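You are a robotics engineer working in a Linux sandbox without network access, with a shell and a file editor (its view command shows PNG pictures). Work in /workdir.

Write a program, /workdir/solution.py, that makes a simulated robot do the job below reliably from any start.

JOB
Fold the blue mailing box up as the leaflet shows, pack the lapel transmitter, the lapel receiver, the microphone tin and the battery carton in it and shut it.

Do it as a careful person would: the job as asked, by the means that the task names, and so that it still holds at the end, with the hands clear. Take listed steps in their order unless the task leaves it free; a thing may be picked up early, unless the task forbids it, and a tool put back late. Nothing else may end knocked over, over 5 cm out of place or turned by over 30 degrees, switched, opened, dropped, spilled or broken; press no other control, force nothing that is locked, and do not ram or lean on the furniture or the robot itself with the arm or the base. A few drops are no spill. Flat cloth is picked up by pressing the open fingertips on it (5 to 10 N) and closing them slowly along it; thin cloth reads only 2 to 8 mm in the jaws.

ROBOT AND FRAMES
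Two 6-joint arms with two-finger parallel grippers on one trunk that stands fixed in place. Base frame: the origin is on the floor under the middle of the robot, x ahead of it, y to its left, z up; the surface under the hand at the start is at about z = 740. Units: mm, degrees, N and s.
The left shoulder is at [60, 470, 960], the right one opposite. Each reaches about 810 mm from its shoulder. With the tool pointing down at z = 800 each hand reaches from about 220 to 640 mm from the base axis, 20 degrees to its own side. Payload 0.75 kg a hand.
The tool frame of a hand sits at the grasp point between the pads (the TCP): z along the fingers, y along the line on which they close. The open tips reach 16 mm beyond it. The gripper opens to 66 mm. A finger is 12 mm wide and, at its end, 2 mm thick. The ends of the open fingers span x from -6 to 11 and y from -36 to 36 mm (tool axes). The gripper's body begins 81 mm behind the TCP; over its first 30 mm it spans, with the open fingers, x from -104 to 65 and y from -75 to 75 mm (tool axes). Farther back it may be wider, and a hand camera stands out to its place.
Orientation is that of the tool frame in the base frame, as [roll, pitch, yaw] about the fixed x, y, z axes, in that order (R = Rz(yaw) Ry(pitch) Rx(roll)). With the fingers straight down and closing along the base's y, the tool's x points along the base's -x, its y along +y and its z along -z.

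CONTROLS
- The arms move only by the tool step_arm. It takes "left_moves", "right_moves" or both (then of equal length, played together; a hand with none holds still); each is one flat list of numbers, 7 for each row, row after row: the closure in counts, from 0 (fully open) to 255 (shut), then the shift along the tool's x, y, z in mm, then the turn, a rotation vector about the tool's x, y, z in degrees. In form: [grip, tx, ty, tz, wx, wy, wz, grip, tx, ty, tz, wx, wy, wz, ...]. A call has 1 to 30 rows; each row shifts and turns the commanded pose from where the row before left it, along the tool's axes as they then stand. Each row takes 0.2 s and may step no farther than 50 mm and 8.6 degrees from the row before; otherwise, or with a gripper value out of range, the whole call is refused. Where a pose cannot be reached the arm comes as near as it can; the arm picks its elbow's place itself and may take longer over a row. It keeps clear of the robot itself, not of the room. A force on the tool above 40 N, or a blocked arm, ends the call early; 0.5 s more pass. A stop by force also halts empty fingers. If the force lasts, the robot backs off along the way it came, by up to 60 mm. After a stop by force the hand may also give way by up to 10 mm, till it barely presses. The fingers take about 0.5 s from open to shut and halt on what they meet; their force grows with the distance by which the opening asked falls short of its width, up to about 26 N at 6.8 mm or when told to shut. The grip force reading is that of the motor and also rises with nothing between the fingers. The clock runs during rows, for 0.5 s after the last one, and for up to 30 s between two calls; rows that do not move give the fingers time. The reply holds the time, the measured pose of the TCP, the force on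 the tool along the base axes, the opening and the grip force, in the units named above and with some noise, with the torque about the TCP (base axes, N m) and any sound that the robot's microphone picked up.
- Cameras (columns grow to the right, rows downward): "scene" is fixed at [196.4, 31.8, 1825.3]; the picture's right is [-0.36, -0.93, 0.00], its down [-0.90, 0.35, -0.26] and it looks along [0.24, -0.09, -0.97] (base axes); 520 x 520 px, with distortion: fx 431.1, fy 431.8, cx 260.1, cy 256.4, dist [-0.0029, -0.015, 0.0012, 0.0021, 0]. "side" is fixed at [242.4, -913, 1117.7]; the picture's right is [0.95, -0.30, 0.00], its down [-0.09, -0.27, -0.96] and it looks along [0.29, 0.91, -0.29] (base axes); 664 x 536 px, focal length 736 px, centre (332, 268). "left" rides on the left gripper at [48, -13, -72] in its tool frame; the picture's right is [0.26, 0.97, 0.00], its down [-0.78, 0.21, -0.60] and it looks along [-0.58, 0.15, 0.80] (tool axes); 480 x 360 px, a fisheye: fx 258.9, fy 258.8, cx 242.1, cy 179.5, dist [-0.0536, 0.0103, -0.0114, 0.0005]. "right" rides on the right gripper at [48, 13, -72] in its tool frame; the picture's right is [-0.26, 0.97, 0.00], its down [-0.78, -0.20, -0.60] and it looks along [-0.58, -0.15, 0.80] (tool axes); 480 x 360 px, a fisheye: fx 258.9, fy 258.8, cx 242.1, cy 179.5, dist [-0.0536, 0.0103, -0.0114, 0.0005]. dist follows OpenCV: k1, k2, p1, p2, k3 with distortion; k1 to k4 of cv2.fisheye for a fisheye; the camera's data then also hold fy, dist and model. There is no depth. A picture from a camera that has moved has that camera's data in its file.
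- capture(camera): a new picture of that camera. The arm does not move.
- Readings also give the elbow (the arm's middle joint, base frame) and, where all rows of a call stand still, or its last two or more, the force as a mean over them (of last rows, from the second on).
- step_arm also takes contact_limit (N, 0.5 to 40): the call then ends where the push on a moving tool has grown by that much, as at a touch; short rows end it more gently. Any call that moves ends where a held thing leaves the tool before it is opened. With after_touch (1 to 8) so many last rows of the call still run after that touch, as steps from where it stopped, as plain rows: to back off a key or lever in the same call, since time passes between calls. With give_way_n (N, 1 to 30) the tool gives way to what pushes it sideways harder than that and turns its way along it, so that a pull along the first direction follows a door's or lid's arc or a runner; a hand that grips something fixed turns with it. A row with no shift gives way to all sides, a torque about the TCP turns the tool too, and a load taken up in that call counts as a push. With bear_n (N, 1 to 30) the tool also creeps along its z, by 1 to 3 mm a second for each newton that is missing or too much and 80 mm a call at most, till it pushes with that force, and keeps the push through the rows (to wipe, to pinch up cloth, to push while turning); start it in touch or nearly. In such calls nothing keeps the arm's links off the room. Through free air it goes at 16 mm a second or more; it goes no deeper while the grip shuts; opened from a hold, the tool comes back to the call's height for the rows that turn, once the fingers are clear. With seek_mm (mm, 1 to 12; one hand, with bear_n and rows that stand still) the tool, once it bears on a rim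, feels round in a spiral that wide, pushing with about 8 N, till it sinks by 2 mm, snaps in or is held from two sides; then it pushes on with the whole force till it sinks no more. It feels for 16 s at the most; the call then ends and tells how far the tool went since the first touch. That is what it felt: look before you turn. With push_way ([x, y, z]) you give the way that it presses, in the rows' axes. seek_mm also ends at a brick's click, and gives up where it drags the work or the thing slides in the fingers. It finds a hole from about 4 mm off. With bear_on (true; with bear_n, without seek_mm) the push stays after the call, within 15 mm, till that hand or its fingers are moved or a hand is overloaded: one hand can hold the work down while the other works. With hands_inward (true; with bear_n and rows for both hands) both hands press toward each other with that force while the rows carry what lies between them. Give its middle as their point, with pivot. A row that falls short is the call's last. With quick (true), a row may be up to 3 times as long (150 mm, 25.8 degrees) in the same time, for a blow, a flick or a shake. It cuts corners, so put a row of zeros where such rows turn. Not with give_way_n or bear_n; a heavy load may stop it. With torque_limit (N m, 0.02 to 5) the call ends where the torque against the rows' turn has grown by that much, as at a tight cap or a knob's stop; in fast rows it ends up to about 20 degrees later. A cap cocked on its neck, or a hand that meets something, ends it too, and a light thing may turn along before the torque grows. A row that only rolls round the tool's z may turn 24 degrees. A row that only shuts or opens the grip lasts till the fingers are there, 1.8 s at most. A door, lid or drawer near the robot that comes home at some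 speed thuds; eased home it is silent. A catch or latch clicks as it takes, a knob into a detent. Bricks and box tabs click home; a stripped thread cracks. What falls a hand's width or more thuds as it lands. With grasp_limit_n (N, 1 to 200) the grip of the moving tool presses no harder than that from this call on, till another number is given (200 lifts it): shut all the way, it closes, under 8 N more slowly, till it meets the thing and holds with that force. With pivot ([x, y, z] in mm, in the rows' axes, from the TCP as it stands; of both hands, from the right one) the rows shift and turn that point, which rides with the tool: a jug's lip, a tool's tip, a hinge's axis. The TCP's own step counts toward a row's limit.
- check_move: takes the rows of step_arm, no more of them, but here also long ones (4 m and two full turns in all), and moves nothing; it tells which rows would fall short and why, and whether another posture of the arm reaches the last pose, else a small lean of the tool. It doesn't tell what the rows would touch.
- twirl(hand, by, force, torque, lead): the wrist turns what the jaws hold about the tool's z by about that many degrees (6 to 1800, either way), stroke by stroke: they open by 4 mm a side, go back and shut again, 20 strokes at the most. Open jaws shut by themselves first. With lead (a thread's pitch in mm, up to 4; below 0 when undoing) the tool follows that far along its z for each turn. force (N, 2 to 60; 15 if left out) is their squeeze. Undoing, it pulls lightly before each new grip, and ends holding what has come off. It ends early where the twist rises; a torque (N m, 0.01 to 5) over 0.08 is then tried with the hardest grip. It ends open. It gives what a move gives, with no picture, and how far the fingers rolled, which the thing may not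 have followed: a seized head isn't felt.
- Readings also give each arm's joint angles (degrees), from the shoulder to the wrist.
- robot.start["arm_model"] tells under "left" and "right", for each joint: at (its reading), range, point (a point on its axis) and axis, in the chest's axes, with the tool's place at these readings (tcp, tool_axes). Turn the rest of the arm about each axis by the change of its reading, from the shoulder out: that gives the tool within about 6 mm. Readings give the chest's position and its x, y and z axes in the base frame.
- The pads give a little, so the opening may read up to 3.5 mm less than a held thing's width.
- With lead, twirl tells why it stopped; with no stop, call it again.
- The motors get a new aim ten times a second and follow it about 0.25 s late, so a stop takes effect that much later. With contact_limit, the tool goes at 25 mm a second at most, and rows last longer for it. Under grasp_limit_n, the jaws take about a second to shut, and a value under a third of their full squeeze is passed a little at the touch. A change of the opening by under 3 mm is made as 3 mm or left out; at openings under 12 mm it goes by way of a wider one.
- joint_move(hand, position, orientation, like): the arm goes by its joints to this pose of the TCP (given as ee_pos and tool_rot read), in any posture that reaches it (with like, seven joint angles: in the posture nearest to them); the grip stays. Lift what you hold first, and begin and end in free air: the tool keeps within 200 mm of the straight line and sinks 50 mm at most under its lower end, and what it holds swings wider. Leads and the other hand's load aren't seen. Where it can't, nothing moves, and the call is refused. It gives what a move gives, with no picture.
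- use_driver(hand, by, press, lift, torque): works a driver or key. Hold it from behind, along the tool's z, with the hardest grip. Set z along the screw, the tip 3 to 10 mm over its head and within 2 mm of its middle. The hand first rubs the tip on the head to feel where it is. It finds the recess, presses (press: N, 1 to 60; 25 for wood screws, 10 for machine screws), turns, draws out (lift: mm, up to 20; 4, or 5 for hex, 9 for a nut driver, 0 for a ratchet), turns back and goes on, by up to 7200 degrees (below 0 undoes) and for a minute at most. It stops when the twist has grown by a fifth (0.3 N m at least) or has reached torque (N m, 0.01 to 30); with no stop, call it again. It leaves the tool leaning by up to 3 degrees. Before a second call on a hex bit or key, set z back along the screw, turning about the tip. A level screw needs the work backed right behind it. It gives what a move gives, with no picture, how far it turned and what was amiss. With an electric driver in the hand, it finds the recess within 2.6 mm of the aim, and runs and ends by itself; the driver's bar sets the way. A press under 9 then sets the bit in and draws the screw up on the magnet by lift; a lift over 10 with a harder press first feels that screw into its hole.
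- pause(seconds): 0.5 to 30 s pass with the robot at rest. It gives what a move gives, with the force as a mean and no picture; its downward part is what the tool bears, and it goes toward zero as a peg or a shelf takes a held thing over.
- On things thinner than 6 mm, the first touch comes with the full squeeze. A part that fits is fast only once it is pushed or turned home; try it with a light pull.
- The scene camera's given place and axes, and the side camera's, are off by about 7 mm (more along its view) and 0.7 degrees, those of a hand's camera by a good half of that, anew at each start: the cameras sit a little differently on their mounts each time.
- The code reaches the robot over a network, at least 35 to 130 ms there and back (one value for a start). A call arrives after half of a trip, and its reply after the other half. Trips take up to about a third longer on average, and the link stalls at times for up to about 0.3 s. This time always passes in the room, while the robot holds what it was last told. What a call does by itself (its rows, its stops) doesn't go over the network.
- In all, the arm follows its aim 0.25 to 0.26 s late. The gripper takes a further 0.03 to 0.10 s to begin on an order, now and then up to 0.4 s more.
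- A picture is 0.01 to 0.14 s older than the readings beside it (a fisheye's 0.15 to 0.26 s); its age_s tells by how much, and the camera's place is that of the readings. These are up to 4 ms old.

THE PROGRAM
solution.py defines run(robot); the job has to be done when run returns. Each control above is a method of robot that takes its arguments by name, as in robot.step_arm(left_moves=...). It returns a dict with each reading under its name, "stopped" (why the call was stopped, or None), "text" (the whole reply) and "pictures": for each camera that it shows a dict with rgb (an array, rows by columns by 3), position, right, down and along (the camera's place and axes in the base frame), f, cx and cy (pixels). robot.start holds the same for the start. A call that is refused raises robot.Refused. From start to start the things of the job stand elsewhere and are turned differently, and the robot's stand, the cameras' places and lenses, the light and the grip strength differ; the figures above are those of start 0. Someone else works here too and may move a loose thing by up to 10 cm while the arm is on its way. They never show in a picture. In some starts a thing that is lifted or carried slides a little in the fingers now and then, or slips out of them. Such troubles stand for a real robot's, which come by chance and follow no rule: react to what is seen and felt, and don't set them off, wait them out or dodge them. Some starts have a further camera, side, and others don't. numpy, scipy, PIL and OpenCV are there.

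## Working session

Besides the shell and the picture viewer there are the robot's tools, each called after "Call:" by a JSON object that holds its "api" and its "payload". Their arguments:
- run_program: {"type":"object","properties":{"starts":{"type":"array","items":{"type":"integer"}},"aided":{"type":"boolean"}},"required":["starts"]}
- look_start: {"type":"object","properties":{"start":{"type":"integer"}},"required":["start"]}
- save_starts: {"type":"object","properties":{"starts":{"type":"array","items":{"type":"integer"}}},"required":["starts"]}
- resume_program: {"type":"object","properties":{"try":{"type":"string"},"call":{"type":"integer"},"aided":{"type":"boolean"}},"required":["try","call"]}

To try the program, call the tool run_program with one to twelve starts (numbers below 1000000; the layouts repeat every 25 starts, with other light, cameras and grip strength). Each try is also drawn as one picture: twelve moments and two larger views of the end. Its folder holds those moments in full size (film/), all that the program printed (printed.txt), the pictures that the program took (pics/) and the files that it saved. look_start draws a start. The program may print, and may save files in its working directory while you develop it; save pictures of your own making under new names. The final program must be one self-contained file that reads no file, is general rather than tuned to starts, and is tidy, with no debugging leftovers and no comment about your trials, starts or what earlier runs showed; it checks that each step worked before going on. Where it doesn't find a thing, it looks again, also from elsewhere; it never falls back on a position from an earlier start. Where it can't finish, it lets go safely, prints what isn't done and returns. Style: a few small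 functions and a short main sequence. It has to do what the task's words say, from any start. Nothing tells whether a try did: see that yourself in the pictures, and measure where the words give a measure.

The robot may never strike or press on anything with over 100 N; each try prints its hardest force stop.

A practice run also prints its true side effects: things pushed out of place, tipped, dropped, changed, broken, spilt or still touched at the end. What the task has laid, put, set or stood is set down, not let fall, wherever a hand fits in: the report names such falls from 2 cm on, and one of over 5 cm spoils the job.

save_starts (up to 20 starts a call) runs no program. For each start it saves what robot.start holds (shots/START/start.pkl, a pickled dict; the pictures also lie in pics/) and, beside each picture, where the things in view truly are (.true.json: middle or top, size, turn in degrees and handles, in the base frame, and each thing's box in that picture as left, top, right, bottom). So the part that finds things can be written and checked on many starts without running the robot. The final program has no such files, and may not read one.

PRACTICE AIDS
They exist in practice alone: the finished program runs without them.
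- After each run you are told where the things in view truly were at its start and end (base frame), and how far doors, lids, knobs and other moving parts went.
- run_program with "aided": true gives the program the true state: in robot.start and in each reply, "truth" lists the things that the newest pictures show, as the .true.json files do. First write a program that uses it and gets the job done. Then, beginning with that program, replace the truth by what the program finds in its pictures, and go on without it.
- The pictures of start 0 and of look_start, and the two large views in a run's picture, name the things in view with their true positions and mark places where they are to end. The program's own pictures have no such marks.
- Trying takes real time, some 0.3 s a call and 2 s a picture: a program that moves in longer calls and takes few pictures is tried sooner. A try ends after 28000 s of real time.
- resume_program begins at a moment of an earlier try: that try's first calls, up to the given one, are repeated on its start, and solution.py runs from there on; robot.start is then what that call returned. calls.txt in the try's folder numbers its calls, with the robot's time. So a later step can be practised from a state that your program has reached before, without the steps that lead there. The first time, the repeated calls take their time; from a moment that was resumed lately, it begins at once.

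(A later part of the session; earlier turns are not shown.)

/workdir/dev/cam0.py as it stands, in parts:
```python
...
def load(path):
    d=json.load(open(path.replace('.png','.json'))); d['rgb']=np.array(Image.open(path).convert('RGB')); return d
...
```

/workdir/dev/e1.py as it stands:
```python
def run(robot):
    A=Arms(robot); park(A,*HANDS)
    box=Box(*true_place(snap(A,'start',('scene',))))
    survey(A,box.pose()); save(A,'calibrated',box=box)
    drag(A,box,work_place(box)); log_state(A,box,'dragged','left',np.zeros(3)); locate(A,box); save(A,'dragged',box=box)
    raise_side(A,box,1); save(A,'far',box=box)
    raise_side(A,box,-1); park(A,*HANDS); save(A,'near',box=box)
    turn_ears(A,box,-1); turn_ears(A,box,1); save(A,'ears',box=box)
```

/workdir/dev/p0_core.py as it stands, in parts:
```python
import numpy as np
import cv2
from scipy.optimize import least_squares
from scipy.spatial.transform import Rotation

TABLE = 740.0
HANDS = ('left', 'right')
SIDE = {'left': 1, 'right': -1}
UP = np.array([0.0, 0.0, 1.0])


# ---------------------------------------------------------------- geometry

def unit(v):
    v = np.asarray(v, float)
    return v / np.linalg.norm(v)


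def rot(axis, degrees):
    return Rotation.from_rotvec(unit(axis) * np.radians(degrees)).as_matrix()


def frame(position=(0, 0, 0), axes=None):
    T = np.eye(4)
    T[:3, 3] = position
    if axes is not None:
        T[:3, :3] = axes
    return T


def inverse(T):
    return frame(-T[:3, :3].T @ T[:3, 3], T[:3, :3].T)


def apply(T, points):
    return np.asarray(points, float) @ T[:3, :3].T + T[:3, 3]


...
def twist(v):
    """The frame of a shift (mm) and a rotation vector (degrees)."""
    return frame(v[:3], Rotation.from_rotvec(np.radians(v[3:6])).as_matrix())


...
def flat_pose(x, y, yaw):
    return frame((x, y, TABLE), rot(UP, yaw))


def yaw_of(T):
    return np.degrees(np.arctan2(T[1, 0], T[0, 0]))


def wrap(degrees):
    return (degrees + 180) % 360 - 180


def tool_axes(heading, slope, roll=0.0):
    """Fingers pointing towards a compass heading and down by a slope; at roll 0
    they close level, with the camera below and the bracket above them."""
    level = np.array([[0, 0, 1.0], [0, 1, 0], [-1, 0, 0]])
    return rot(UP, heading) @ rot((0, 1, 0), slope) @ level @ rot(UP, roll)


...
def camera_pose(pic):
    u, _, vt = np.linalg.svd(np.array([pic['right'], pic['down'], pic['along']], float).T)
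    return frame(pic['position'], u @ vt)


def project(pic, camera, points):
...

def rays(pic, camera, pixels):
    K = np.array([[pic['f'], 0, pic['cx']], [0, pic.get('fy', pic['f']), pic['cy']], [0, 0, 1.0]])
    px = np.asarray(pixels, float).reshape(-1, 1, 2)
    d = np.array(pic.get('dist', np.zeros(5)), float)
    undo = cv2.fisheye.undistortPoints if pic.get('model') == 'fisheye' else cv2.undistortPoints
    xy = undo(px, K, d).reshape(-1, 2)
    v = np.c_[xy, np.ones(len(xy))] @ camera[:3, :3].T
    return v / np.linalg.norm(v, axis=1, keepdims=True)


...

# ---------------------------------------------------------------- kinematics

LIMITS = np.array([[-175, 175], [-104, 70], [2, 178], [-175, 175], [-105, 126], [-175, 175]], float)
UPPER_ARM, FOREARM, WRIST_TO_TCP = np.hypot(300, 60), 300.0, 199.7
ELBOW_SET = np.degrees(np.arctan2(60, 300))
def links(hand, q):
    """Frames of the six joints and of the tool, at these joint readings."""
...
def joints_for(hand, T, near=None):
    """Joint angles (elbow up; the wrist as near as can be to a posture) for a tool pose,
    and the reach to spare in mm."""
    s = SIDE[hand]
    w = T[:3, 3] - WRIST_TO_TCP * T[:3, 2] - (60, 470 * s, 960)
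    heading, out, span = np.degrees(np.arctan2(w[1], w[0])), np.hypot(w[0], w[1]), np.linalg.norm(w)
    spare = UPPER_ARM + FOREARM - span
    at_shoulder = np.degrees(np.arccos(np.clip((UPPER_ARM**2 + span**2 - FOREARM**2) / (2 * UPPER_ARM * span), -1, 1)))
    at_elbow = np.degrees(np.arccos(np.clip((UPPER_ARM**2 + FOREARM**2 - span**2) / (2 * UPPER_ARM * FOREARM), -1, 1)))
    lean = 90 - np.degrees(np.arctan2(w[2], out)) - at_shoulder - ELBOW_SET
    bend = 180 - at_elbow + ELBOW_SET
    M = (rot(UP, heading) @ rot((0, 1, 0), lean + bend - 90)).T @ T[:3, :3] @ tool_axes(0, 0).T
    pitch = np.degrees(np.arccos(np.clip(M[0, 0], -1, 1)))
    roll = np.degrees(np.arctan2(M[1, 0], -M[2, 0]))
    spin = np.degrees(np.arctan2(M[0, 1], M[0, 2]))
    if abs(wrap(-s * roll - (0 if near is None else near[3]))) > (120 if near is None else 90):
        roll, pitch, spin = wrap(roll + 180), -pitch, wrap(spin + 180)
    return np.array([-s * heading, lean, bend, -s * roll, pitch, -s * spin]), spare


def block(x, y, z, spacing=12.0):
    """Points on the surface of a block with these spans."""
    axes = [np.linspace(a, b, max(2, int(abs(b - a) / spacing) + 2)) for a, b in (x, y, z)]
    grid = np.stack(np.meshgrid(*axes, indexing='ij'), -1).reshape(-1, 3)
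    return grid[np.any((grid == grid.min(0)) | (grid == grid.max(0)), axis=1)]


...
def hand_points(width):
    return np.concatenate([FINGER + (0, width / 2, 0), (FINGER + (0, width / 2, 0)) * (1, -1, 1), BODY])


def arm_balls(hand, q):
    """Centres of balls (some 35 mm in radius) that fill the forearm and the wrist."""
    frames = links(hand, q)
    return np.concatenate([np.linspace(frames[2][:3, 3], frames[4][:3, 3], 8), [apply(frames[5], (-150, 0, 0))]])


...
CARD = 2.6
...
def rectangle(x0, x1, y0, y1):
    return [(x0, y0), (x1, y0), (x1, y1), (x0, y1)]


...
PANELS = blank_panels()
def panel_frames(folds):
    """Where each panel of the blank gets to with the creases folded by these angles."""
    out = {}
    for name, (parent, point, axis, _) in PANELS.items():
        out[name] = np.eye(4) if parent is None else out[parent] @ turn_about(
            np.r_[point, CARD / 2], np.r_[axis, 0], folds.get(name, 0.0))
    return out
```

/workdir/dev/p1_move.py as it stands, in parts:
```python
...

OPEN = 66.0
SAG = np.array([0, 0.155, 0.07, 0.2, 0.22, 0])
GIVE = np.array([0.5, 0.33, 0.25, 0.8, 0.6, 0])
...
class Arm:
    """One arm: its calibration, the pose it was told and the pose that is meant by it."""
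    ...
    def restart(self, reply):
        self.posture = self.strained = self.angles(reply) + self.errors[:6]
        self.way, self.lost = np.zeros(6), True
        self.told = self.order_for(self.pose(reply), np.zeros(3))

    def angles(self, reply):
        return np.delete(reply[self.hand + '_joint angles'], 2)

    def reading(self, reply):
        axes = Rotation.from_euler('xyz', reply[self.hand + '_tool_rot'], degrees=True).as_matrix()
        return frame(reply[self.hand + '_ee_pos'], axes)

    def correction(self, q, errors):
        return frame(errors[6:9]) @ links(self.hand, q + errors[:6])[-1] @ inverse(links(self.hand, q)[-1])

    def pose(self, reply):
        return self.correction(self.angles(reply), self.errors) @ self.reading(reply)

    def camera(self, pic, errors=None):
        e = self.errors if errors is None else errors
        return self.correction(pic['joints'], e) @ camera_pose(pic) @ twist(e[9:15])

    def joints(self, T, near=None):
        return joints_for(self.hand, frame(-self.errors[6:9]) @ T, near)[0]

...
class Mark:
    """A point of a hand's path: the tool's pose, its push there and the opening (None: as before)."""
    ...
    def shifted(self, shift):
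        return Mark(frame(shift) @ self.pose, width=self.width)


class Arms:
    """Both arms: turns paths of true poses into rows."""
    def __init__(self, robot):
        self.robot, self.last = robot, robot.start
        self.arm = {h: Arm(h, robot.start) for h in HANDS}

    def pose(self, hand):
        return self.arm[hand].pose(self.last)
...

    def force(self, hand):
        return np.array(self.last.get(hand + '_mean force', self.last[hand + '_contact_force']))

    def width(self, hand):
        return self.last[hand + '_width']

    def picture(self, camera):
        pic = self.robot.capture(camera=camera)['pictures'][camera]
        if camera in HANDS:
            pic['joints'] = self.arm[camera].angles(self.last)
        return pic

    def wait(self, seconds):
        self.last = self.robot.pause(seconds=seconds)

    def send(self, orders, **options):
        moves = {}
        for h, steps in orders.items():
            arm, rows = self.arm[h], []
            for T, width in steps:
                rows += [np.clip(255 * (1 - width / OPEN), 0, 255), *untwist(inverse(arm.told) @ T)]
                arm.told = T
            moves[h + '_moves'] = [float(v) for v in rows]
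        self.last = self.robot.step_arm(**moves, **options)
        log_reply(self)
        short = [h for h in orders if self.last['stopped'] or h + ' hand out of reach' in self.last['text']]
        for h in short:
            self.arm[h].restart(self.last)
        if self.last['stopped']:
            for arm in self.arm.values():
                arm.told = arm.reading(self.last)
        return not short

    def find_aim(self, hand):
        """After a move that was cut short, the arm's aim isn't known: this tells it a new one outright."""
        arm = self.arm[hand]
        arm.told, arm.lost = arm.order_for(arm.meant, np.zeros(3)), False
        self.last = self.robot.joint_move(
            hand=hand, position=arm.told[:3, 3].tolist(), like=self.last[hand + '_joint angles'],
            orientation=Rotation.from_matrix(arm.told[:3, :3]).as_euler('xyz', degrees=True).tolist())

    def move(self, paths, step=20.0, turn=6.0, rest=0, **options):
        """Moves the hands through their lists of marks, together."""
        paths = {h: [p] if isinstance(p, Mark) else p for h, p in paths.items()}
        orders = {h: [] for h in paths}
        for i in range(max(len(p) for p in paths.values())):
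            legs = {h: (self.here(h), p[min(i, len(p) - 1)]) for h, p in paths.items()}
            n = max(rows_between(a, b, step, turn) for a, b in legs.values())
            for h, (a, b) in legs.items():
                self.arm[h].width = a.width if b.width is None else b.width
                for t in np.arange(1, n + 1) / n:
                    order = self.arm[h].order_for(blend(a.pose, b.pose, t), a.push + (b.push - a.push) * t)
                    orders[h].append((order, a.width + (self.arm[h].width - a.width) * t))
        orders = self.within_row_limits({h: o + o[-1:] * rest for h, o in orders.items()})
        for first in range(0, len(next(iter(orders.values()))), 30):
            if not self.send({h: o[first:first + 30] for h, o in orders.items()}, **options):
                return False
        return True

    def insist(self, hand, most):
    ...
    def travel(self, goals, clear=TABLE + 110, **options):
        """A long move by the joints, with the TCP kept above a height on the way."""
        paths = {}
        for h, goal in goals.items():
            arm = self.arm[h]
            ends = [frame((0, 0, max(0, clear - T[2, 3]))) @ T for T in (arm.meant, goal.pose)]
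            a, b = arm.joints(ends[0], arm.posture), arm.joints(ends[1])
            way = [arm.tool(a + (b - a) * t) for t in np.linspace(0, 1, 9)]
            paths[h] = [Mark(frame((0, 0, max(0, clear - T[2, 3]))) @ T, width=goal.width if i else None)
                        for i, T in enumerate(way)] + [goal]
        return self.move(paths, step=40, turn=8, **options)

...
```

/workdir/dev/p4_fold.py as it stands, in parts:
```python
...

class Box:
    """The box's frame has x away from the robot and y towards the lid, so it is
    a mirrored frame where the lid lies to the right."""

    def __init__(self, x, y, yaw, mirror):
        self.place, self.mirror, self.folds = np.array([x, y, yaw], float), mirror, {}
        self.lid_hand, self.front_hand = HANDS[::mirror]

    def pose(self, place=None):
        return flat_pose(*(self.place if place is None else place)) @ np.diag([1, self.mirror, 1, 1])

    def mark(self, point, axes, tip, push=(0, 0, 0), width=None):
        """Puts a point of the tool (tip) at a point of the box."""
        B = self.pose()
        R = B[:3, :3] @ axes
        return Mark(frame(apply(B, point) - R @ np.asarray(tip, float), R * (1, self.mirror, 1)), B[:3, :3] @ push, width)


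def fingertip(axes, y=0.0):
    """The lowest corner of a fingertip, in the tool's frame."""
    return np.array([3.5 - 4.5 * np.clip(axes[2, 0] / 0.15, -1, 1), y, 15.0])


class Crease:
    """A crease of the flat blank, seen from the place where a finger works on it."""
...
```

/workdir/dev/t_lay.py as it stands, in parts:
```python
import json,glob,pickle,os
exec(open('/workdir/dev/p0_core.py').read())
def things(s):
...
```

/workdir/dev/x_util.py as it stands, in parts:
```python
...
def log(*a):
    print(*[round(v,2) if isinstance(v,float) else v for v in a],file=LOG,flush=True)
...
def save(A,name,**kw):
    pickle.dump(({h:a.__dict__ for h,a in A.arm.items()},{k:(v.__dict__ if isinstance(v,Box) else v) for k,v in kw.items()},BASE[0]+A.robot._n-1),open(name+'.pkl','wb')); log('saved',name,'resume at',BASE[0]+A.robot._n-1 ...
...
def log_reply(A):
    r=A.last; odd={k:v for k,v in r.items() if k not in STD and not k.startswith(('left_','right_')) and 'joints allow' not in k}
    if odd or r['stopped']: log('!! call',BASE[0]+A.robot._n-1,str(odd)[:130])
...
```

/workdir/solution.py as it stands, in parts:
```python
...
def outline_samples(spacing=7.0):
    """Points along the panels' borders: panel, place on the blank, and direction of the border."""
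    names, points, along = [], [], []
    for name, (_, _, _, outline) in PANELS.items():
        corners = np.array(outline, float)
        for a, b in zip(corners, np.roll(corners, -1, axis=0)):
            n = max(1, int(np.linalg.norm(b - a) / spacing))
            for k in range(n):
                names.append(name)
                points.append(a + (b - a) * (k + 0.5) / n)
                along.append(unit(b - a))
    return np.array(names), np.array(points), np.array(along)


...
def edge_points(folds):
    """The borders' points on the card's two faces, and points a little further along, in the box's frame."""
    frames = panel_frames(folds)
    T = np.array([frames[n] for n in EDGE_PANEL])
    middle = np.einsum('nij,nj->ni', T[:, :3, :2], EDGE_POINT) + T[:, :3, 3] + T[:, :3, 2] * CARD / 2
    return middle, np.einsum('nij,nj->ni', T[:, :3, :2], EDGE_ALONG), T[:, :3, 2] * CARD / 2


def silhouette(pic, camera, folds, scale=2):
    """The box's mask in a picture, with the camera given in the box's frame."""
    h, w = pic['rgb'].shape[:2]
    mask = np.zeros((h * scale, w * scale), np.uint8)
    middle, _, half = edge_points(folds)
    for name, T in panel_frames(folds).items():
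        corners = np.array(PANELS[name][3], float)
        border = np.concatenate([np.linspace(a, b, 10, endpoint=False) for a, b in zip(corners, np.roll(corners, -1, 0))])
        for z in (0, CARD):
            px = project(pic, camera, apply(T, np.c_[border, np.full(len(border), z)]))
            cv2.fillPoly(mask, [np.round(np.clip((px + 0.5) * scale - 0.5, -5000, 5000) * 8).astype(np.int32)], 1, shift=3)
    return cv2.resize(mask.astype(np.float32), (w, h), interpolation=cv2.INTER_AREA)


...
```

View /tmp/m.png

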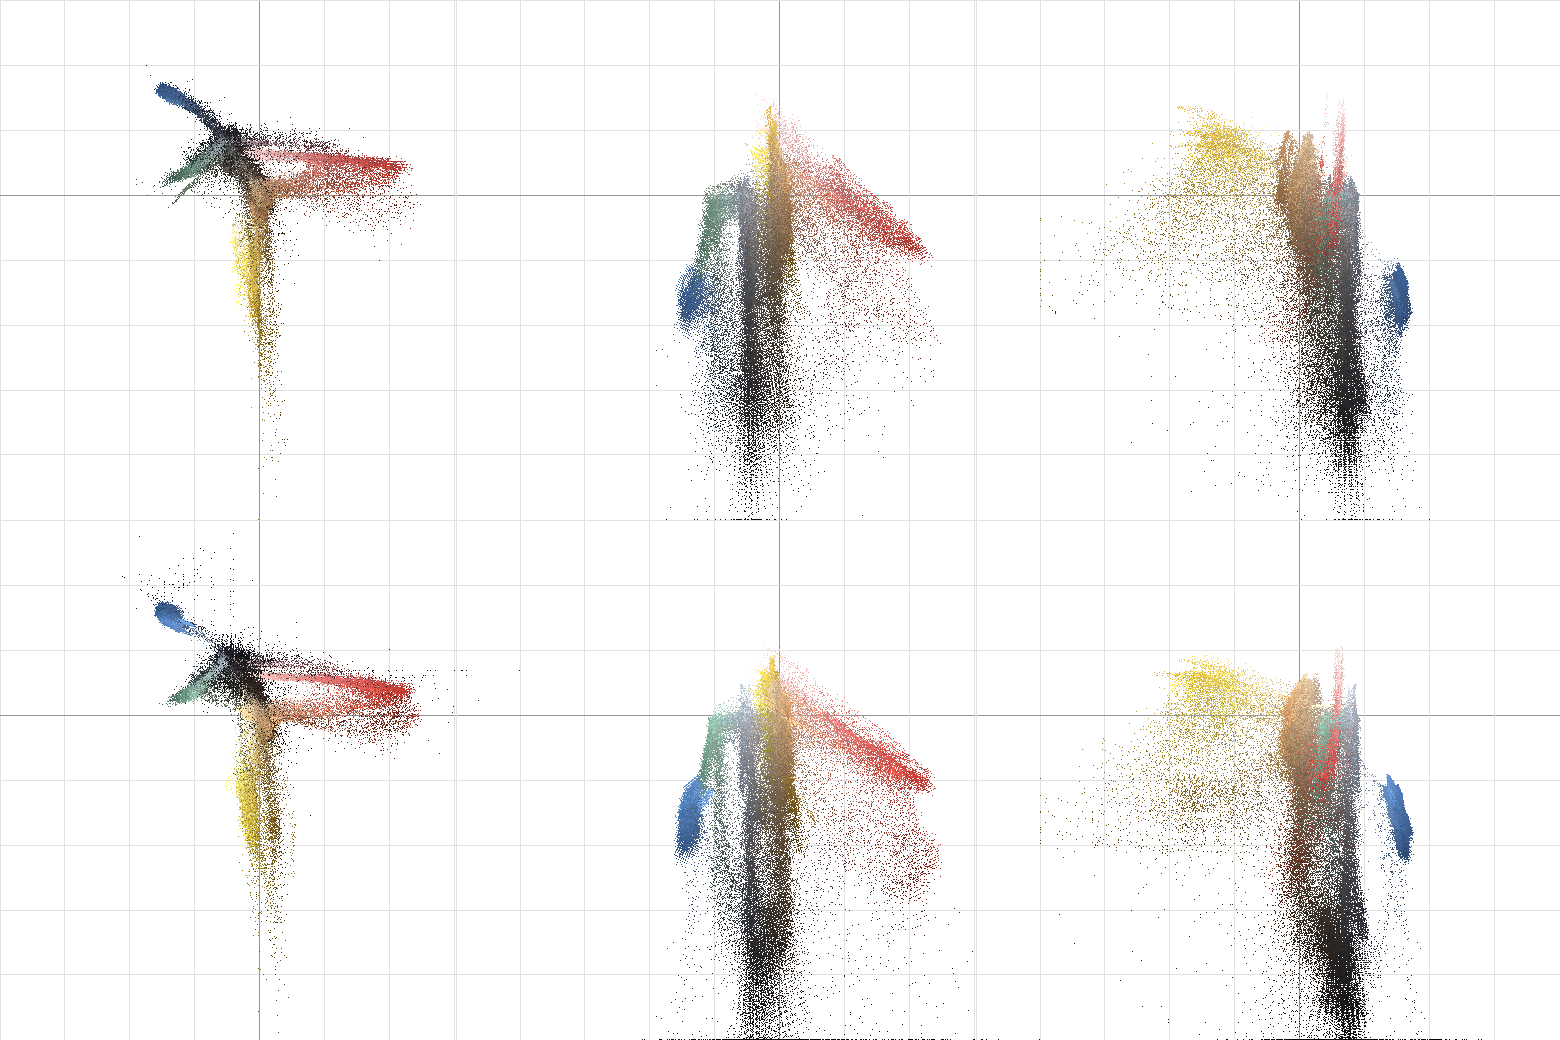

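```bash
cd /workdir; mkdir -p dev/old2; cp dev/p*.py dev/x_util.py dev/e1.py dev/old2/
python3 - <<'E'
import re
p='dev/p0_core.py'; s=open(p).read()
s=s.replace('''import numpy as np
import cv2
from scipy.optimize import least_squares
from scipy.spatial.transform import Rotation
''','''"""Folds the blue mailing box, packs the four parts of the microphone set in it and shuts it."""
from contextlib import suppress

import cv2
import numpy as np
from scipy.spatial.transform import Rotation
''')
s=s.replace('''UP = np.array([0.0, 0.0, 1.0])
''','''UP = np.array([0.0, 0.0, 1.0])


class Trouble(Exception):
    """A step did not go as it should."""


class Slipped(Trouble):
    """What the fingers held has left them."""
''')
s=s.replace("return Rotation.from_rotvec(unit(axis) * np.radians(degrees)).as_matrix()","return cv2.Rodrigues(unit(axis) * np.radians(degrees))[0]")
s=s.replace("return frame(v[:3], Rotation.from_rotvec(np.radians(v[3:6])).as_matrix())","return frame(v[:3], cv2.Rodrigues(np.radians(v[3:6]))[0])")
s=s.replace('''def yaw_of(T):
    return np.degrees(np.arctan2(T[1, 0], T[0, 0]))
''','''def heading_of(v):
    return np.degrees(np.arctan2(v[1], v[0]))
''')
a=s.index('def rays('); b=s.index('# ---------------------------------------------------------------- kinematics')
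s=s[:a]+'''def cast(points, eye, z):
    """Where points seem to lie on the level plane at height z, to an eye above them."""
    return (eye + (points - eye) * (eye[2] - z) / np.maximum(eye[2] - points[:, 2:], 1.0))[:, :2]


'''+s[b:]
s=s.replace('''LIMITS = np.array([[-175, 175], [-104, 70], [2, 178], [-175, 175], [-105, 126], [-175, 175]], float)
''','''EASY_RANGE = np.array([[-150, 150], [-80, 62], [15, 165], [-110, 110], [-95, 105], [-155, 155]], float)
''')
s=s.replace("heading, out, span = np.degrees(np.arctan2(w[1], w[0])), np.hypot","heading, out, span = heading_of(w), np.hypot")
s=s.replace('''def block(x, y, z, spacing=12.0):''','''def within_reach(hand, T):
    q, spare = joints_for(hand, T)
    return spare > 25 and np.all((EASY_RANGE[:, 0] < q) & (q < EASY_RANGE[:, 1]))


def bearing(hand, point):
    """The heading from a hand's shoulder to a point."""
    return heading_of(point[:2] - np.array([60, 470 * SIDE[hand]]))


def block(x, y, z, spacing=12.0):''')
s=s.replace('''    """Centres of balls (some 35 mm in radius) that fill the forearm and the wrist."""
    frames = links(hand, q)
    return np.concatenate([np.linspace(frames[2][:3, 3], frames[4][:3, 3], 8), [apply(frames[5], (-150, 0, 0))]])
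''','''    """Centres of balls (some 40 mm in radius) that fill the arm from the shoulder to the wrist."""
    frames = links(hand, q)
    shoulder, elbow, wrist = (frames[k][:3, 3] for k in (1, 2, 4))
    return np.concatenate([np.linspace(shoulder, elbow, 8), np.linspace(elbow, wrist, 9), [apply(frames[5], (-150, 0, 0))]])
''')
s+='''

class Box:
    """What is known of the box. Its frame has x away from the robot and y towards
    the lid, so it is a mirrored frame where the lid lies to the right."""

    def __init__(self, place, mirror):
        self.place, self.mirror, self.folds = np.array(place, float), mirror, {}
        self.lid_hand, self.front_hand = HANDS[::mirror]

    def pose(self, place=None):
        return flat_pose(*(self.place if place is None else place)) @ np.diag([1, self.mirror, 1, 1])

    def mark(self, point, axes, tip, push=(0, 0, 0), width=None):
        """Puts a point of the tool (tip) at a point of the box."""
        B = self.pose()
        R = B[:3, :3] @ axes
        return Mark(frame(apply(B, point) - R @ np.asarray(tip, float), R * (1, self.mirror, 1)), B[:3, :3] @ push, width)

    def outlines(self, eye, folds, place=None):
        """The panels as they cover the table, to an eye."""
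        return [cast(apply(self.pose(place) @ T, [(x, y, CARD) for x, y in PANELS[name][3]]), eye, TABLE)
                for name, T in panel_frames(folds).items()]
'''
open(p,'w').write(s)

p='dev/p1_move.py'; s=open(p).read()
s=s.replace('''    def camera(self, pic, errors=None):
        e = self.errors if errors is None else errors
        return self.correction(pic['joints'], e) @ camera_pose(pic) @ twist(e[9:15])

''','')
s=s.replace('''    def correction(self, q, errors):
        return frame(errors[6:9]) @ links(self.hand, q + errors[:6])[-1] @ inverse(links(self.hand, q)[-1])

''','')
s=s.replace("return self.correction(self.angles(reply), self.errors) @ self.reading(reply)","return correction(self.hand, self.angles(reply), self.errors) @ self.reading(reply)")
s=s.replace('''OPEN = 66.0
''','''def correction(hand, q, errors):
    """From where a tool is read to where it is, given the joints' offsets and the shoulder's shift."""
    return frame(errors[6:9]) @ links(hand, q + errors[:6])[-1] @ inverse(links(hand, q)[-1])


OPEN = 66.0
''')
s=s.replace('''        self.arm = {h: Arm(h, robot.start) for h in HANDS}
''','''        self.arm = {h: Arm(h, robot.start) for h in HANDS}
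        self.scene_errors, self.surveys, self.clicks = np.zeros(6), [], 0
''')
a=s.index('    def force(self, hand):'); b=s.index('    def width(self, hand):'); s=s[:a]+s[b:]
a=s.index('    def picture(self, camera):'); b=s.index('    def wait('); s=s[:a]+s[b:]
a=s.index('        log_reply(self)'); b=s.index('    def find_aim(')
s=s[:a]+'''        self.clicks += self.last.get('heard', '').count('click')
        stopped = self.last['stopped']
        if stopped or 'hand out of reach' in self.last['text']:
            for h in HANDS if stopped else orders:
                self.arm[h].restart(self.last)
                if stopped:
                    self.arm[h].told = self.arm[h].reading(self.last)
            raise (Slipped if 'left the tool' in str(stopped) else Trouble)(stopped or 'a pose was out of reach')

'''+s[b:]
s=s.replace('''            if not self.send({h: o[first:first + 30] for h, o in orders.items()}, **options):
                return False
        return True
''','''            self.send({h: o[first:first + 30] for h, o in orders.items()}, **options)
''')
s=s.replace("return self.move(paths, step=40, turn=8, **options)","self.move(paths, step=40, turn=8, **options)")
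s+='''

PARKED = {h: Mark(frame((250, 460 * SIDE[h], 950), tool_axes(0, 90))) for h in HANDS}


def park(arms, *hands):
    moving = {h: PARKED[h] for h in hands or HANDS if not np.allclose(arms.arm[h].meant, PARKED[h].pose, atol=0.01)}
    if moving:
        arms.travel(moving)
    for h in moving:
        if arms.arm[h].lost:
            arms.find_aim(h)
            arms.move({h: PARKED[h]})


def let_go(arms, hand, height=70):
    here = arms.here(hand)
    arms.move({hand: [here.shifted((0, 0, 0)), here.shifted((0, 0, height))]}, step=15)


def retreat(arms):
    """Eases both hands off whatever they touch, lifts them and parks them."""
    for _ in range(3):
        with suppress(Trouble, arms.robot.Refused):
            loose = {h: Mark(arms.pose(h), width=min(OPEN, arms.width(h) + 10)) for h in HANDS}
            arms.move({h: [m, m, m, m.shifted((0, 0, max(0, TABLE + 130 - m.pose[2, 3])))] for h, m in loose.items()}, step=12)
            for h in sorted(HANDS, key=lambda h: -SIDE[h] * arms.pose(h)[1, 3]):
                park(arms, h)
            return
'''
open(p,'w').write(s)
E
cat > dev/p2_see.py <<'E'


# ---------------------------------------------------------------- pictures

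def true_camera(pic, errors):
    if pic['name'] in HANDS:
        return correction(pic['name'], pic['joints'], errors) @ pic['given'] @ twist(errors[9:15])
    return pic['given'] @ twist(errors)


def clear_of_arms(arms, pic):
    """The mask of a picture's pixels that the robot doesn't hide."""
    rows, columns = np.indices(pic['rgb'].shape[:2])
    free = (np.hypot(columns - pic['cx'], rows - pic['cy']) < pic['f'] * 1.02).astype(np.uint8)
    for h, arm in arms.arm.items():
        hand = apply(arms.pose(h), hand_points(arms.width(h)))
        for points, radius in ((hand, 5 if h == pic['name'] else 14), (arm_balls(h, arm.posture), 48)):
            points = points[apply(inverse(pic['camera']), points)[:, 2] > radius]
            sizes = pic['f'] * radius / np.linalg.norm(points - pic['camera'][:3, 3], axis=1)
            for (u, v), size in zip(project(pic, pic['camera'], points), sizes):
                cv2.circle(free, (int(u), int(v)), int(size) + 1, 0, -1)
    return free > 0


def colour_masks(rgb, free):
    """Sorts the pixels by their tint against that of the table's wood, whatever the light."""
    v = np.log(cv2.GaussianBlur(rgb.astype(np.float32), (0, 0), 0.6) + 8)
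    warm = free & (v[..., 0] - v[..., 2] > 0.2) & (v[..., 0] > 4.3)
    v -= np.median(v[warm], axis=0) if warm.sum() > 1000 else (5.1, 4.9, 4.65)
    red, blue, light = v[..., 0] - v[..., 1], v[..., 2] - v[..., 1], v[..., :2].mean(axis=2)
    wood = (np.abs(red) < 0.14) & (-0.24 < blue) & (blue < 0.16) & (light > -0.85)
    card = (red < -0.36) & (blue > 0.42)
    masks = {'wood': wood, 'card': card, 'thing': ~wood & ~card, 'red': red > 0.2, 'yellow': (blue < -0.3) & (light > -0.3),
             'green': (red < -0.31) & (blue < 0.27) & (light > -0.7), 'black': ~card & (light < -0.65),
             'grey': ~card & (red < -0.12) & (blue > 0.18) & (light > -0.55), 'seen': free}
    return {name: (mask & free).astype(np.float32) for name, mask in masks.items()}


def look(arms, name='scene'):
    """A new picture, with its camera's true pose and its colours sorted."""
    pic = dict(arms.robot.capture(camera=name)['pictures'][name], name=name)
    pic['given'] = camera_pose(pic)
    if name in HANDS:
        pic['joints'] = arms.arm[name].angles(arms.last)
    pic['camera'] = true_camera(pic, arms.arm[name].errors if name in HANDS else arms.scene_errors)
    pic['colours'] = colour_masks(pic['rgb'], clear_of_arms(arms, pic))
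    return pic


def sample(image, pixels):
    px = np.asarray(pixels, np.float32)
    return cv2.remap(image, px[..., 0], px[..., 1], cv2.INTER_LINEAR, borderMode=cv2.BORDER_CONSTANT)


class TopView:
    """A picture's colours, laid out on a patch of a level plane."""

    def __init__(self, pic, centre, span, mm, z=TABLE):
        self.eye, self.mm, self.z = pic['camera'][:3, 3], mm, z
        self.corner = np.asarray(centre[:2], float) - np.asarray(span) / 2
        grid = np.stack(np.meshgrid(*(np.arange(0, s, mm) for s in span), [z], indexing='ij'), -1)[:, :, 0]
        pixels = project(pic, pic['camera'], grid + np.r_[self.corner, 0])
        self.colour = {name: sample(mask, pixels) for name, mask in pic['colours'].items()}

    def draw(self, outlines, margin=0, around=None):
        """The mask of some outlines, grown by a margin: on this view, or as a kernel around a point."""
        corner, shape = self.corner, self.colour['seen'].shape
        if around is not None:
            half = np.ceil((np.abs(np.concatenate(outlines) - around).max(axis=0) + margin) / self.mm).astype(int) + 1
            corner, shape = around - half * self.mm, 2 * half + 1
        mask = np.zeros(shape, np.uint8)
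        for outline in outlines:
            points = np.round((outline - corner)[:, ::-1] / self.mm * 8).astype(np.int32)
            cv2.fillPoly(mask, [points], 1, shift=3)
            if margin:
                cv2.polylines(mask, [points], True, 1, int(2 * margin / self.mm), shift=3)
        return mask.astype(np.float32)

    def card(self):
        """The card's mask, without the blue floor beyond the table."""
        wood = cv2.morphologyEx((self.colour['wood'] > 0.7).astype(np.uint8), cv2.MORPH_OPEN, np.ones((3, 3)))
        table = np.zeros(wood.shape, np.float32)
        if wood.any():
            cv2.fillConvexPoly(table, cv2.convexHull(cv2.findNonZero(wood)), 1)
        return self.colour['card'] * table

    def peak(self, scores):
        """The highest score and its place."""
        return scores.max(), self.corner + self.mm * np.array(np.unravel_index(scores.argmax(), scores.shape))


def summed(image, kernel):
    return cv2.filter2D(image, -1, kernel, borderType=cv2.BORDER_CONSTANT)


# ---------------------------------------------------------------- seeing the box

def outline_samples(spacing=7.0):
    """Points along the panels' borders: panel, place on the blank, and direction of the border."""
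    names, points, along = [], [], []
    for name, (_, _, _, outline) in PANELS.items():
        corners = np.array(outline, float)
        for a, b in zip(corners, np.roll(corners, -1, axis=0)):
            n = max(1, int(np.linalg.norm(b - a) / spacing))
            for k in range(n):
                names.append(name)
                points.append(a + (b - a) * (k + 0.5) / n)
                along.append(unit(b - a))
    return np.array([list(PANELS).index(n) for n in names]), np.array(points), np.array(along)


EDGE_PANEL, EDGE_POINT, EDGE_ALONG = outline_samples()


def edge_points(folds):
    """The borders' points in the box's frame, their directions, and the step from there to the card's face."""
    T = np.array(list(panel_frames(folds).values()))[EDGE_PANEL]
    half = T[:, :3, 2] * CARD / 2
    return (np.einsum('nij,nj->ni', T[:, :3, :2], EDGE_POINT) + T[:, :3, 3] + half,
            np.einsum('nij,nj->ni', T[:, :3, :2], EDGE_ALONG), half)


def silhouette(pic, camera, folds):
    """The box's mask in a picture, with the camera given in the box's frame."""
    h, w = pic['rgb'].shape[:2]
    mask = np.zeros((h * 2, w * 2), np.uint8)
    for name, T in panel_frames(folds).items():
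        corners = np.array(PANELS[name][3], float)
        border = np.concatenate([np.linspace(a, b, 10, endpoint=False) for a, b in zip(corners, np.roll(corners, -1, 0))])
        for z in (0, CARD):
            px = project(pic, camera, apply(T, np.c_[border, np.full(len(border), z)]))
            cv2.fillPoly(mask, [np.round(np.clip(px * 2 + 0.5, -5000, 5000) * 8).astype(np.int32)], 1, shift=3)
    return cv2.resize(mask.astype(np.float32), (w, h), interpolation=cv2.INTER_AREA)


def match_edges(pic, camera, folds, reach):
    """For the points of the box's silhouette: where card turns to wood within reach of them.
    Gives their numbers, the face they lie on, the picture's normals and the pixels found."""
    middle, along, half = edge_points(folds)
    px = project(pic, camera, middle)
    tangent = project(pic, camera, middle + along) - px
    normal = np.c_[tangent[:, 1], -tangent[:, 0]] / (np.linalg.norm(tangent, axis=1, keepdims=True) + 1e-9)
    face = np.sum((project(pic, camera, middle + half) - px) * normal, axis=1)
    mask = silhouette(pic, camera, folds)
    probe = (np.abs(face)[:, None] + np.array([2.0, 4.0, 7.0]))[..., None] * normal[:, None]
    ahead, behind = sample(mask, px[:, None] + probe), sample(mask, px[:, None] - probe)
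    out = np.where(ahead.max(1) < 0.3, 1, 0) - np.where(behind.max(1) < 0.3, 1, 0)
    normal = normal * out[:, None]
    start = px + np.abs(face)[:, None] * normal
    steps = np.arange(-reach - 4, reach + 4.01, 0.5)
    across = start[:, None] + steps[None, :, None] * normal[:, None]
    card, wood = (sample(pic['colours'][name], across) > 0.5 for name in ('card', 'wood'))
    red = sample(pic['rgb'][..., 0].astype(np.float32), across)
    edge = card[:, :-14] & card[:, 2:-12] & wood[:, 12:-2] & wood[:, 14:]
    rise = np.where(edge, red[:, 9:-5] - red[:, 5:-9], 0) * np.exp(-0.5 * (steps[7:-7] / (0.8 * reach + 1))**2)
    best = rise.argmax(axis=1)
    good = np.flatnonzero((out != 0) & (rise.max(axis=1) > 8) & (apply(inverse(camera), middle)[:, 2] > 25))
    window = red[good[:, None], best[good, None] + np.arange(15)]
    low, high = window[:, :3].mean(1, keepdims=True), window[:, -3:].mean(1, keepdims=True)
    share = np.clip((window - low) / np.maximum(high - low, 1), 0, 1)
    offset = steps[best[good] + 14] + 0.25 - 0.5 * share.sum(axis=1)
    return good, np.sign(face * out)[good], normal[good], start[good] + offset[:, None] * normal[good]


def edge_errors(pic, camera, folds, match):
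    good, face, normal, found = match
    middle, _, half = edge_points(folds) if folds else FLAT_EDGES
    return np.sum((project(pic, camera, middle[good] + face[:, None] * half[good]) - found) * normal, axis=1)


FLAT_EDGES = edge_points({})


def fit_edges(views, x, reaches):
    """Fits unknowns x, each in units of its likely size, to the box's edges. A view is a picture, the
    numbers of its unknowns, and a function of them that gives the camera in the box's frame and the folds.
    Gives the unknowns, and for each view the errors that are left, in pixels."""
    for reach in reaches:
        matches = [match_edges(pic, *model(x[own]), reach) for pic, own, model in views]
        for _ in range(2):
            stiffness, pull, left = 0.5 * np.eye(len(x)), 0.5 * x, []
            for (pic, own, model), match in zip(views, matches):
                errors = edge_errors(pic, *model(x[own]), match)
                slopes = np.array([edge_errors(pic, *model(x[own] + step), match) - errors
                                   for step in 0.01 * np.eye(len(own))]) / 0.01
                weighted = slopes / (1 + (errors / max(0.7, reach / 4))**2)
                stiffness[np.ix_(own, own)] += weighted @ slopes.T
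                pull[own] += weighted @ errors
                left.append(errors)
            x = x - np.linalg.solve(stiffness, pull)
    return x, left


def search_box(pic, box, yaws):
    """The place, at one of these yaws, at which the box covers most card and least wood."""
    view = TopView(pic, (450, 0), (800, 1300), 3.0)
    evidence, found = view.card() - view.colour['wood'], []
    for yaw in yaws:
        kernel = view.draw(box.outlines(view.eye, box.folds, np.r_[box.place[:2], yaw]), around=box.place[:2])
        score, place = view.peak(summed(evidence, kernel))
        found.append((score, *place, yaw))
    return np.array(max(found)[1:])


def fit_box(pic, box):
    """Refines the box's place by its edges. Gives the angles that its folds seem to have."""
    start, names = box.place.copy(), list(box.folds)

    def model(v):
        return (inverse(box.pose(start + v[:3] * (10, 10, 3))) @ pic['camera'],
                {name: box.folds[name] + 6 * change for name, change in zip(names, v[3:])})
    x, (errors,) = fit_edges([(pic, np.arange(3 + len(names)), model)], np.zeros(3 + len(names)), (6, 4, 2))
    if np.sum(np.abs(errors) < 1) < 25:
        raise Trouble('the box cannot be made out')
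    box.place = start + x[:3] * (10, 10, 3)
    return model(x)[1]


def locate(arms, box):
    """Finds the box anew with the scene camera. Gives that picture."""
    pic = look(arms)
    box.place = search_box(pic, box, box.place[2] + np.arange(-30, 31, 3))
    fit_box(pic, box)
    return pic


def find_blank(arms):
    pic = look(arms)
    x, y, yaw = search_box(pic, Box((400, 0, 0), 1), np.arange(-180, 180, 3))
    box = Box((x, y, yaw), 1) if abs(yaw) < 90 else Box((x, y, wrap(yaw + 180)), -1)
    fit_box(pic, box)
    return box


def stray_card(pic, box, folds, margin=8):
    """The area of card (mm2) that shows outside the shape which the box has with these folds."""
    view = TopView(pic, box.place, (600, 900), 2.0)
    near = view.draw(box.outlines(view.eye, {}), 20)
    return np.sum(view.card() * near * (1 - view.draw(box.outlines(view.eye, folds), margin))) * view.mm**2
E
cat > dev/p3_calib.py <<'E'


# ---------------------------------------------------------------- calibration

ARM_ERROR_SIZES = np.r_[0.4, 0.5, 0.6, 1.0, 2.5, 3.5, 6, 6, 4, 3, 3, 4, 0.4, 0.4, 0.4]
SCENE_ERROR_SIZES = np.r_[4, 4, 8, 0.3, 0.3, 0.5]
PLACE_ERROR_SIZES = np.r_[30, 30, 3]
SURVEY_POSES = ((40, 200, 0, 55, 0), (60, 120, -25, 50, -60), (40, 130, 0, 80, -90),
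                (0, 100, 0, 50, 0), (40, 130, 0, 75, 90), (20, 150, 25, 50, 60))


def survey_pictures(arms, hand, box):
    """Pictures of the flat blank from a hand in several postures."""
    centre = np.minimum(apply(box.pose(), (0, 60, 0)), (440, np.inf, np.inf))
    s, heading, pics = SIDE[hand], bearing(hand, centre), []
    for back, height, turn, slope, roll in SURVEY_POSES:
        T = frame(centre + rot(UP, heading + s * turn) @ (-back, 0, height), tool_axes(heading + s * turn, slope, s * roll))
        while joints_for(hand, T)[1] < 25:
            T[:3, 3] -= rot(UP, heading) @ (10, 0, 0)
        arms.travel({hand: Mark(T, width=OPEN)}, clear=TABLE + 80, rest=2)
        pics.append(look(arms, hand))
    park(arms, hand)
    return pics


def calibrate(arms, box, surveys):
    """Fits both arms' joint offsets, the three cameras' mounts and the blank's places to the surveys."""
    sizes = np.r_[ARM_ERROR_SIZES, ARM_ERROR_SIZES, SCENE_ERROR_SIZES, np.tile(PLACE_ERROR_SIZES, len(surveys))]
    numbers = {'left': np.arange(15), 'right': np.arange(15, 30), 'scene': np.arange(30, 36)}

    def view(pic, k, place):
        own = np.r_[numbers[pic['name']], 36 + 3 * k + np.arange(3)]
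        return pic, own, lambda v: (
            inverse(box.pose(place + (v * sizes[own])[-3:])) @ true_camera(pic, (v * sizes[own])[:-3]), {})
    known = np.r_[arms.arm['left'].errors, arms.arm['right'].errors, arms.scene_errors, np.zeros(3 * len(surveys))]
    x, left = fit_edges([view(pic, k, place) for k, (place, pics) in enumerate(surveys) for pic in pics],
                        known / sizes, (50, 40, 25, 12, 6, 3) if len(surveys) == 1 else (8, 3))
    x *= sizes
    names = [pic['name'] for _, pics in surveys for pic in pics]
    for name in numbers:
        errors = np.concatenate([e for e, n in zip(left, names) if n == name])
        if np.sum(np.abs(errors) < 1) < (60 if name == 'scene' else 250):
            raise Trouble('the %s camera does not agree with the blank' % name)
    for h, arm in arms.arm.items():
        arm.errors = x[numbers[h]]
        arm.meant = arms.pose(h)
        arm.posture = arm.strained = arm.joints(arm.meant)
    arms.scene_errors = x[numbers['scene']]
    arms.surveys = [(place + change, pics) for (place, pics), change in zip(surveys, x[36:].reshape(-1, 3))]
    box.place = arms.surveys[-1][0].copy()


def survey(arms, box):
    """Learns where the hands and cameras truly are, with the flat blank as the gauge."""
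    pics, place = [locate(arms, box)], box.place.copy()
    for hand in HANDS:
        pics += survey_pictures(arms, hand, box)
    locate(arms, box)
    if np.abs(box.place - place).max() > 2:
        raise Trouble('the blank was moved during the survey')
    calibrate(arms, box, arms.surveys + [(place, pics)])
E
cat > dev/p4_items.py <<'E'


# ---------------------------------------------------------------- the things to pack

class Item:
    """A thing to pack: its size, the shares of the colours that mark it, and its berth (offset from
    the box's middle and heading of its length). Its place is x, y and the heading of its length."""

    def __init__(self, name, length, width, colours, berth):
        self.name, self.length, self.width, self.colours, self.berth = name, length, width, colours, berth
        self.round, self.place = length == width, None

    def outline(self, heading, lean):
        """The outline around its middle, seen with its top displaced against its foot by lean."""
        turns = np.linspace(0, 2 * np.pi, 24)
        corners = np.c_[np.cos(turns), np.sin(turns)] if self.round else np.array(rectangle(-1, 1, -1, 1))
        face = corners * (self.length / 2, self.width / 2) @ rot(UP, heading)[:2, :2].T
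        return cv2.convexHull(np.float32(np.r_[face - lean / 2, face + lean / 2]))[:, 0]


ITEM_HEIGHT = 19.0


def microphone_set():
    return [Item('lapel transmitter', 64, 46, {'black': 0.25, 'green': 0.06}, (43, -22, 0)),
            Item('lapel receiver', 64, 46, {'grey': 0.35, 'green': 0.06}, (-43, -22, 0)),
            Item('microphone tin', 49, 49, {'red': 0.45}, (42, 36, -90)),
            Item('battery carton', 54, 31, {'yellow': 0.3}, (-42, 35, -90))]


def match_item(view, item, headings, lean):
    """The best place for a blob of the item's shape and colours with free ground around it, and its score."""
    found, middle = [], np.zeros(2)
    for heading in [0] if item.round else headings:
        outline = [item.outline(heading, lean)]
        body, gap, ring = (view.draw(outline, margin, middle) for margin in (0, 2, 10))

        def share(colour):
            return summed(view.colour[colour], body) / body.sum()
        clutter = view.colour['thing'] + 0.5 * (1 - view.colour['seen'])
        scores = share('thing') - (summed(clutter, ring) - summed(clutter, gap)) / (ring.sum() - gap.sum())
        for colour, least in item.colours.items():
            scores *= np.clip(share(colour) / least, 0.7 * (colour == 'green'), 1)
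        score, place = view.peak(scores)
        found.append((score, *place, heading))
    return max(found)[0], np.array(max(found)[1:])


def spot_item(pic, item, centre=(480, 0), span=(640, 1400)):
    """Looks for an item in a picture, and notes its place if it is there."""
    z = TABLE + ITEM_HEIGHT / 2
    _, place = match_item(TopView(pic, centre, span, 3.0, z), item, range(0, 180, 15), np.zeros(2))
    view = TopView(pic, place, (130, 130), 1.0, z)
    lean = (place[:2] - view.eye[:2]) * ITEM_HEIGHT / (view.eye[2] - z)
    score, place = match_item(view, item, place[2] + np.arange(-21, 22, 3), lean)
    if score > 0.55:
        item.place = place
    return score > 0.55
E
mv dev/p4_fold.py dev/p5_fold.py; mv dev/p5_shut.py dev/p6_shut.py
cat > dev/t_see.py <<'E'
import json,glob,pickle,os,sys,time
for f in ('p0_core','p1_move','p2_see','p3_calib','p4_items'): exec(open('/workdir/dev/%s.py'%f).read())
from PIL import Image
np.set_printoptions(precision=1,suppress=True,linewidth=200)
def things(s):
    t={}
    for f in glob.glob('/workdir/shots/%d/pics/*.true.json'%s): t.update({x['name']:x for x in json.load(open(f))['things']})
    return t
class Fake:
    def __init__(s,n): s.start=pickle.load(open('/workdir/shots/%d/start.pkl'%n,'rb'))
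    def capture(s,camera): return s.start
PAL={'wood':(200,170,120),'card':(40,90,200),'thing':(255,255,255),'grey':(140,140,140),'black':(50,0,50),'red':(255,0,0),'yellow':(255,255,0),'green':(0,255,0)}
def paint(c):
    im=np.zeros(c['seen'].shape+(3,),np.uint8)
    for k,v in PAL.items(): im[c[k]>0.5]=v
    return im
if __name__=='__main__':
    ims=[]
    for s in map(int,sys.argv[1:]):
        A=Arms(Fake(s)); t=things(s); t0=time.time(); box=find_blank(A); t1=time.time(); b=t['blue mailing box']
        pic=look(A); out='%2d m%2d box %s %.1f stray %d|'%(s,box.mirror,box.place[:2]-b['centre'][:2],wrap(2*(box.place[2]-b['yaw']))/2,stray_card(pic,box,{}))
        for it in microphone_set():
            z=TABLE+10; sc,pl=match_item(TopView(pic,(480,0),(640,1400),3.0,z),it,range(0,180,15),np.zeros(2))
            ok=spot_item(pic,it); tr=t.get(it.name,dict(centre=[0,0],yaw=0))
            out+=' %.2f '%sc+('%d,%d,%d |'%(*(it.place[:2]-tr['centre'][:2]-(box.place[:2]-b['centre'][:2])),0 if it.round else wrap(2*(it.place[2]-tr['yaw']-90))/2) if ok else '- |')
        print(out,'%.1f %.1f'%(t1-t0,time.time()-t1)); ims.append(cv2.resize(paint(pic['colours']),(390,390),interpolation=cv2.INTER_AREA))
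    ims=ims[:12]; ims+=[ims[0]*0]*(-len(ims)%4)
    Image.fromarray(np.vstack([np.hstack(ims[i:i+4]) for i in range(0,len(ims),4)])).save('/tmp/m.png')
E
python3 dev/t_see.py $(seq 0 24)
```

```text
 0 m 1 box [0.6 9.2] 0.1 stray 0| 0.83 0,-6,5 | 0.40 - | 0.06 - | 0.81 2,-1,-2 | 1.0 2.3
 1 m 1 box [ 17.7 -11.6] -0.5 stray 0| 0.80 -3,-2,-1 | 0.82 2,-5,-2 | 0.07 - | 0.47 - | 1.1 2.1
 2 m 1 box [17.2  0.3] 0.4 stray 0| 0.36 - | 0.43 - | 0.04 - | 0.25 - | 1.1 2.2
 3 m 1 box [10.4 -8.3] -0.3 stray 29| 0.75 4,4,5 | 0.36 - | 0.78 -2,12,0 | 0.65 -2,12,-5 | 0.9 2.0
 4 m 1 box [ 12.2 -15. ] -0.1 stray 69| 0.38 - | 0.82 0,-8,-1 | 0.75 0,12,0 | 0.77 1,9,2 | 1.0 2.1
 5 m 1 box [-1.3  6.5] 0.3 stray 0| 0.47 - | 0.89 0,1,2 | 0.00 - | 0.81 -5,-1,-1 | 1.0 2.2
 6 m 1 box [-17.    8.8] -0.5 stray 0| 0.75 -7,-1,7 | 0.44 - | 0.03 - | 0.47 - | 0.9 2.1
 7 m 1 box [-9.2 -5.9] -0.0 stray 0| 0.88 3,1,0 | 0.89 -2,2,-1 | 0.89 -1,0,0 | 0.77 -1,-4,-7 | 1.0 2.2
 8 m 1 box [6.1 2.7] -0.7 stray 0| 0.87 -6,1,2 | 0.43 - | 0.07 - | 0.74 5,2,-3 | 1.0 2.1
 9 m 1 box [0.4 3.7] 0.3 stray 0| 0.39 - | 0.91 3,-2,-1 | 0.08 - | 0.87 -3,-1,0 | 1.0 2.1
10 m 1 box [ 5.4 16.6] -0.2 stray 0| 0.33 - | 0.44 - | 0.78 1,1,0 | 0.76 2,-1,-4 | 1.1 2.2
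11 m-1 box [ 9.8 -1.2] 0.1 stray 0| 0.60 -1,-6,2 | 0.87 3,-6,-4 | 0.82 0,1,0 | 0.75 2,0,5 | 1.1 2.2
12 m 1 box [ -8.5 -16.9] -0.5 stray 0| 0.42 - | 0.89 -9,-7,0 | 0.90 3,2,0 | 0.76 4,-2,-4 | 1.0 2.1
13 m-1 box [-1.6  4. ] -0.3 stray 0| 0.89 0,-3,3 | 0.87 0,-1,1 | 0.31 - | 0.64 - | 1.0 2.1
14 m-1 box [-18.9  10.1] 0.0 stray 0| 0.68 -1,1,1 | 0.63 -1,-1,16 | 0.06 - | 0.01 - | 0.9 2.3
15 m 1 box [ -2.  -17.5] -0.4 stray 0| 0.88 -2,-6,1 | 0.38 - | 0.75 0,1,0 | -0.00 - | 1.0 2.2
16 m-1 box [5.  1.1] -0.5 stray 0| 0.82 -1,-5,3 | 0.83 -4,-4,3 | 0.45 - | 0.81 1,0,-1 | 1.0 2.1
17 m 1 box [ 1.3 -3.8] -0.1 stray 0| 0.39 - | 0.85 1,-6,2 | 0.67 3,1,0 | 0.08 - | 1.1 2.1
18 m 1 box [11.6 -4.2] -1.1 stray 0| 0.82 -7,-6,1 | 0.49 - | 0.81 4,2,0 | -0.00 - | 1.0 2.1
19 m 1 box [-8.7  2.1] 0.6 stray 0| 0.78 -1,1,-9 | 0.31 - | 0.07 - | 0.58 1,4,-54 | 1.0 2.1
20 m 1 box [-14.4 -16.2] -0.5 stray 0| 0.33 - | 0.53 - | 0.74 1,-2,0 | -0.00 - | 1.0 2.1
21 m 1 box [ 7.  -8.5] -0.2 stray 0| 0.85 0,-4,4 | 0.43 - | 0.68 1,0,0 | -0.00 - | 1.0 2.3
22 m 1 box [-0.3  6. ] -0.2 stray 0| 0.89 0,-2,1 | 0.87 1,-5,5 | 0.86 2,-2,0 | 0.72 2,-2,0 | 1.2 2.3Traceback (most recent call last):
  File "/workdir/dev/t_see.py", line 20, in <module>
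    A=Arms(Fake(s)); t=things(s); t0=time.time(); box=find_blank(A); t1=time.time(); b=t['blue mailing box']
                                                      ~~~~~~~~~~^^^
  File "<string>", line 231, in find_blank
  File "<string>", line 214, in fit_box
Trouble: the box cannot be made out
```

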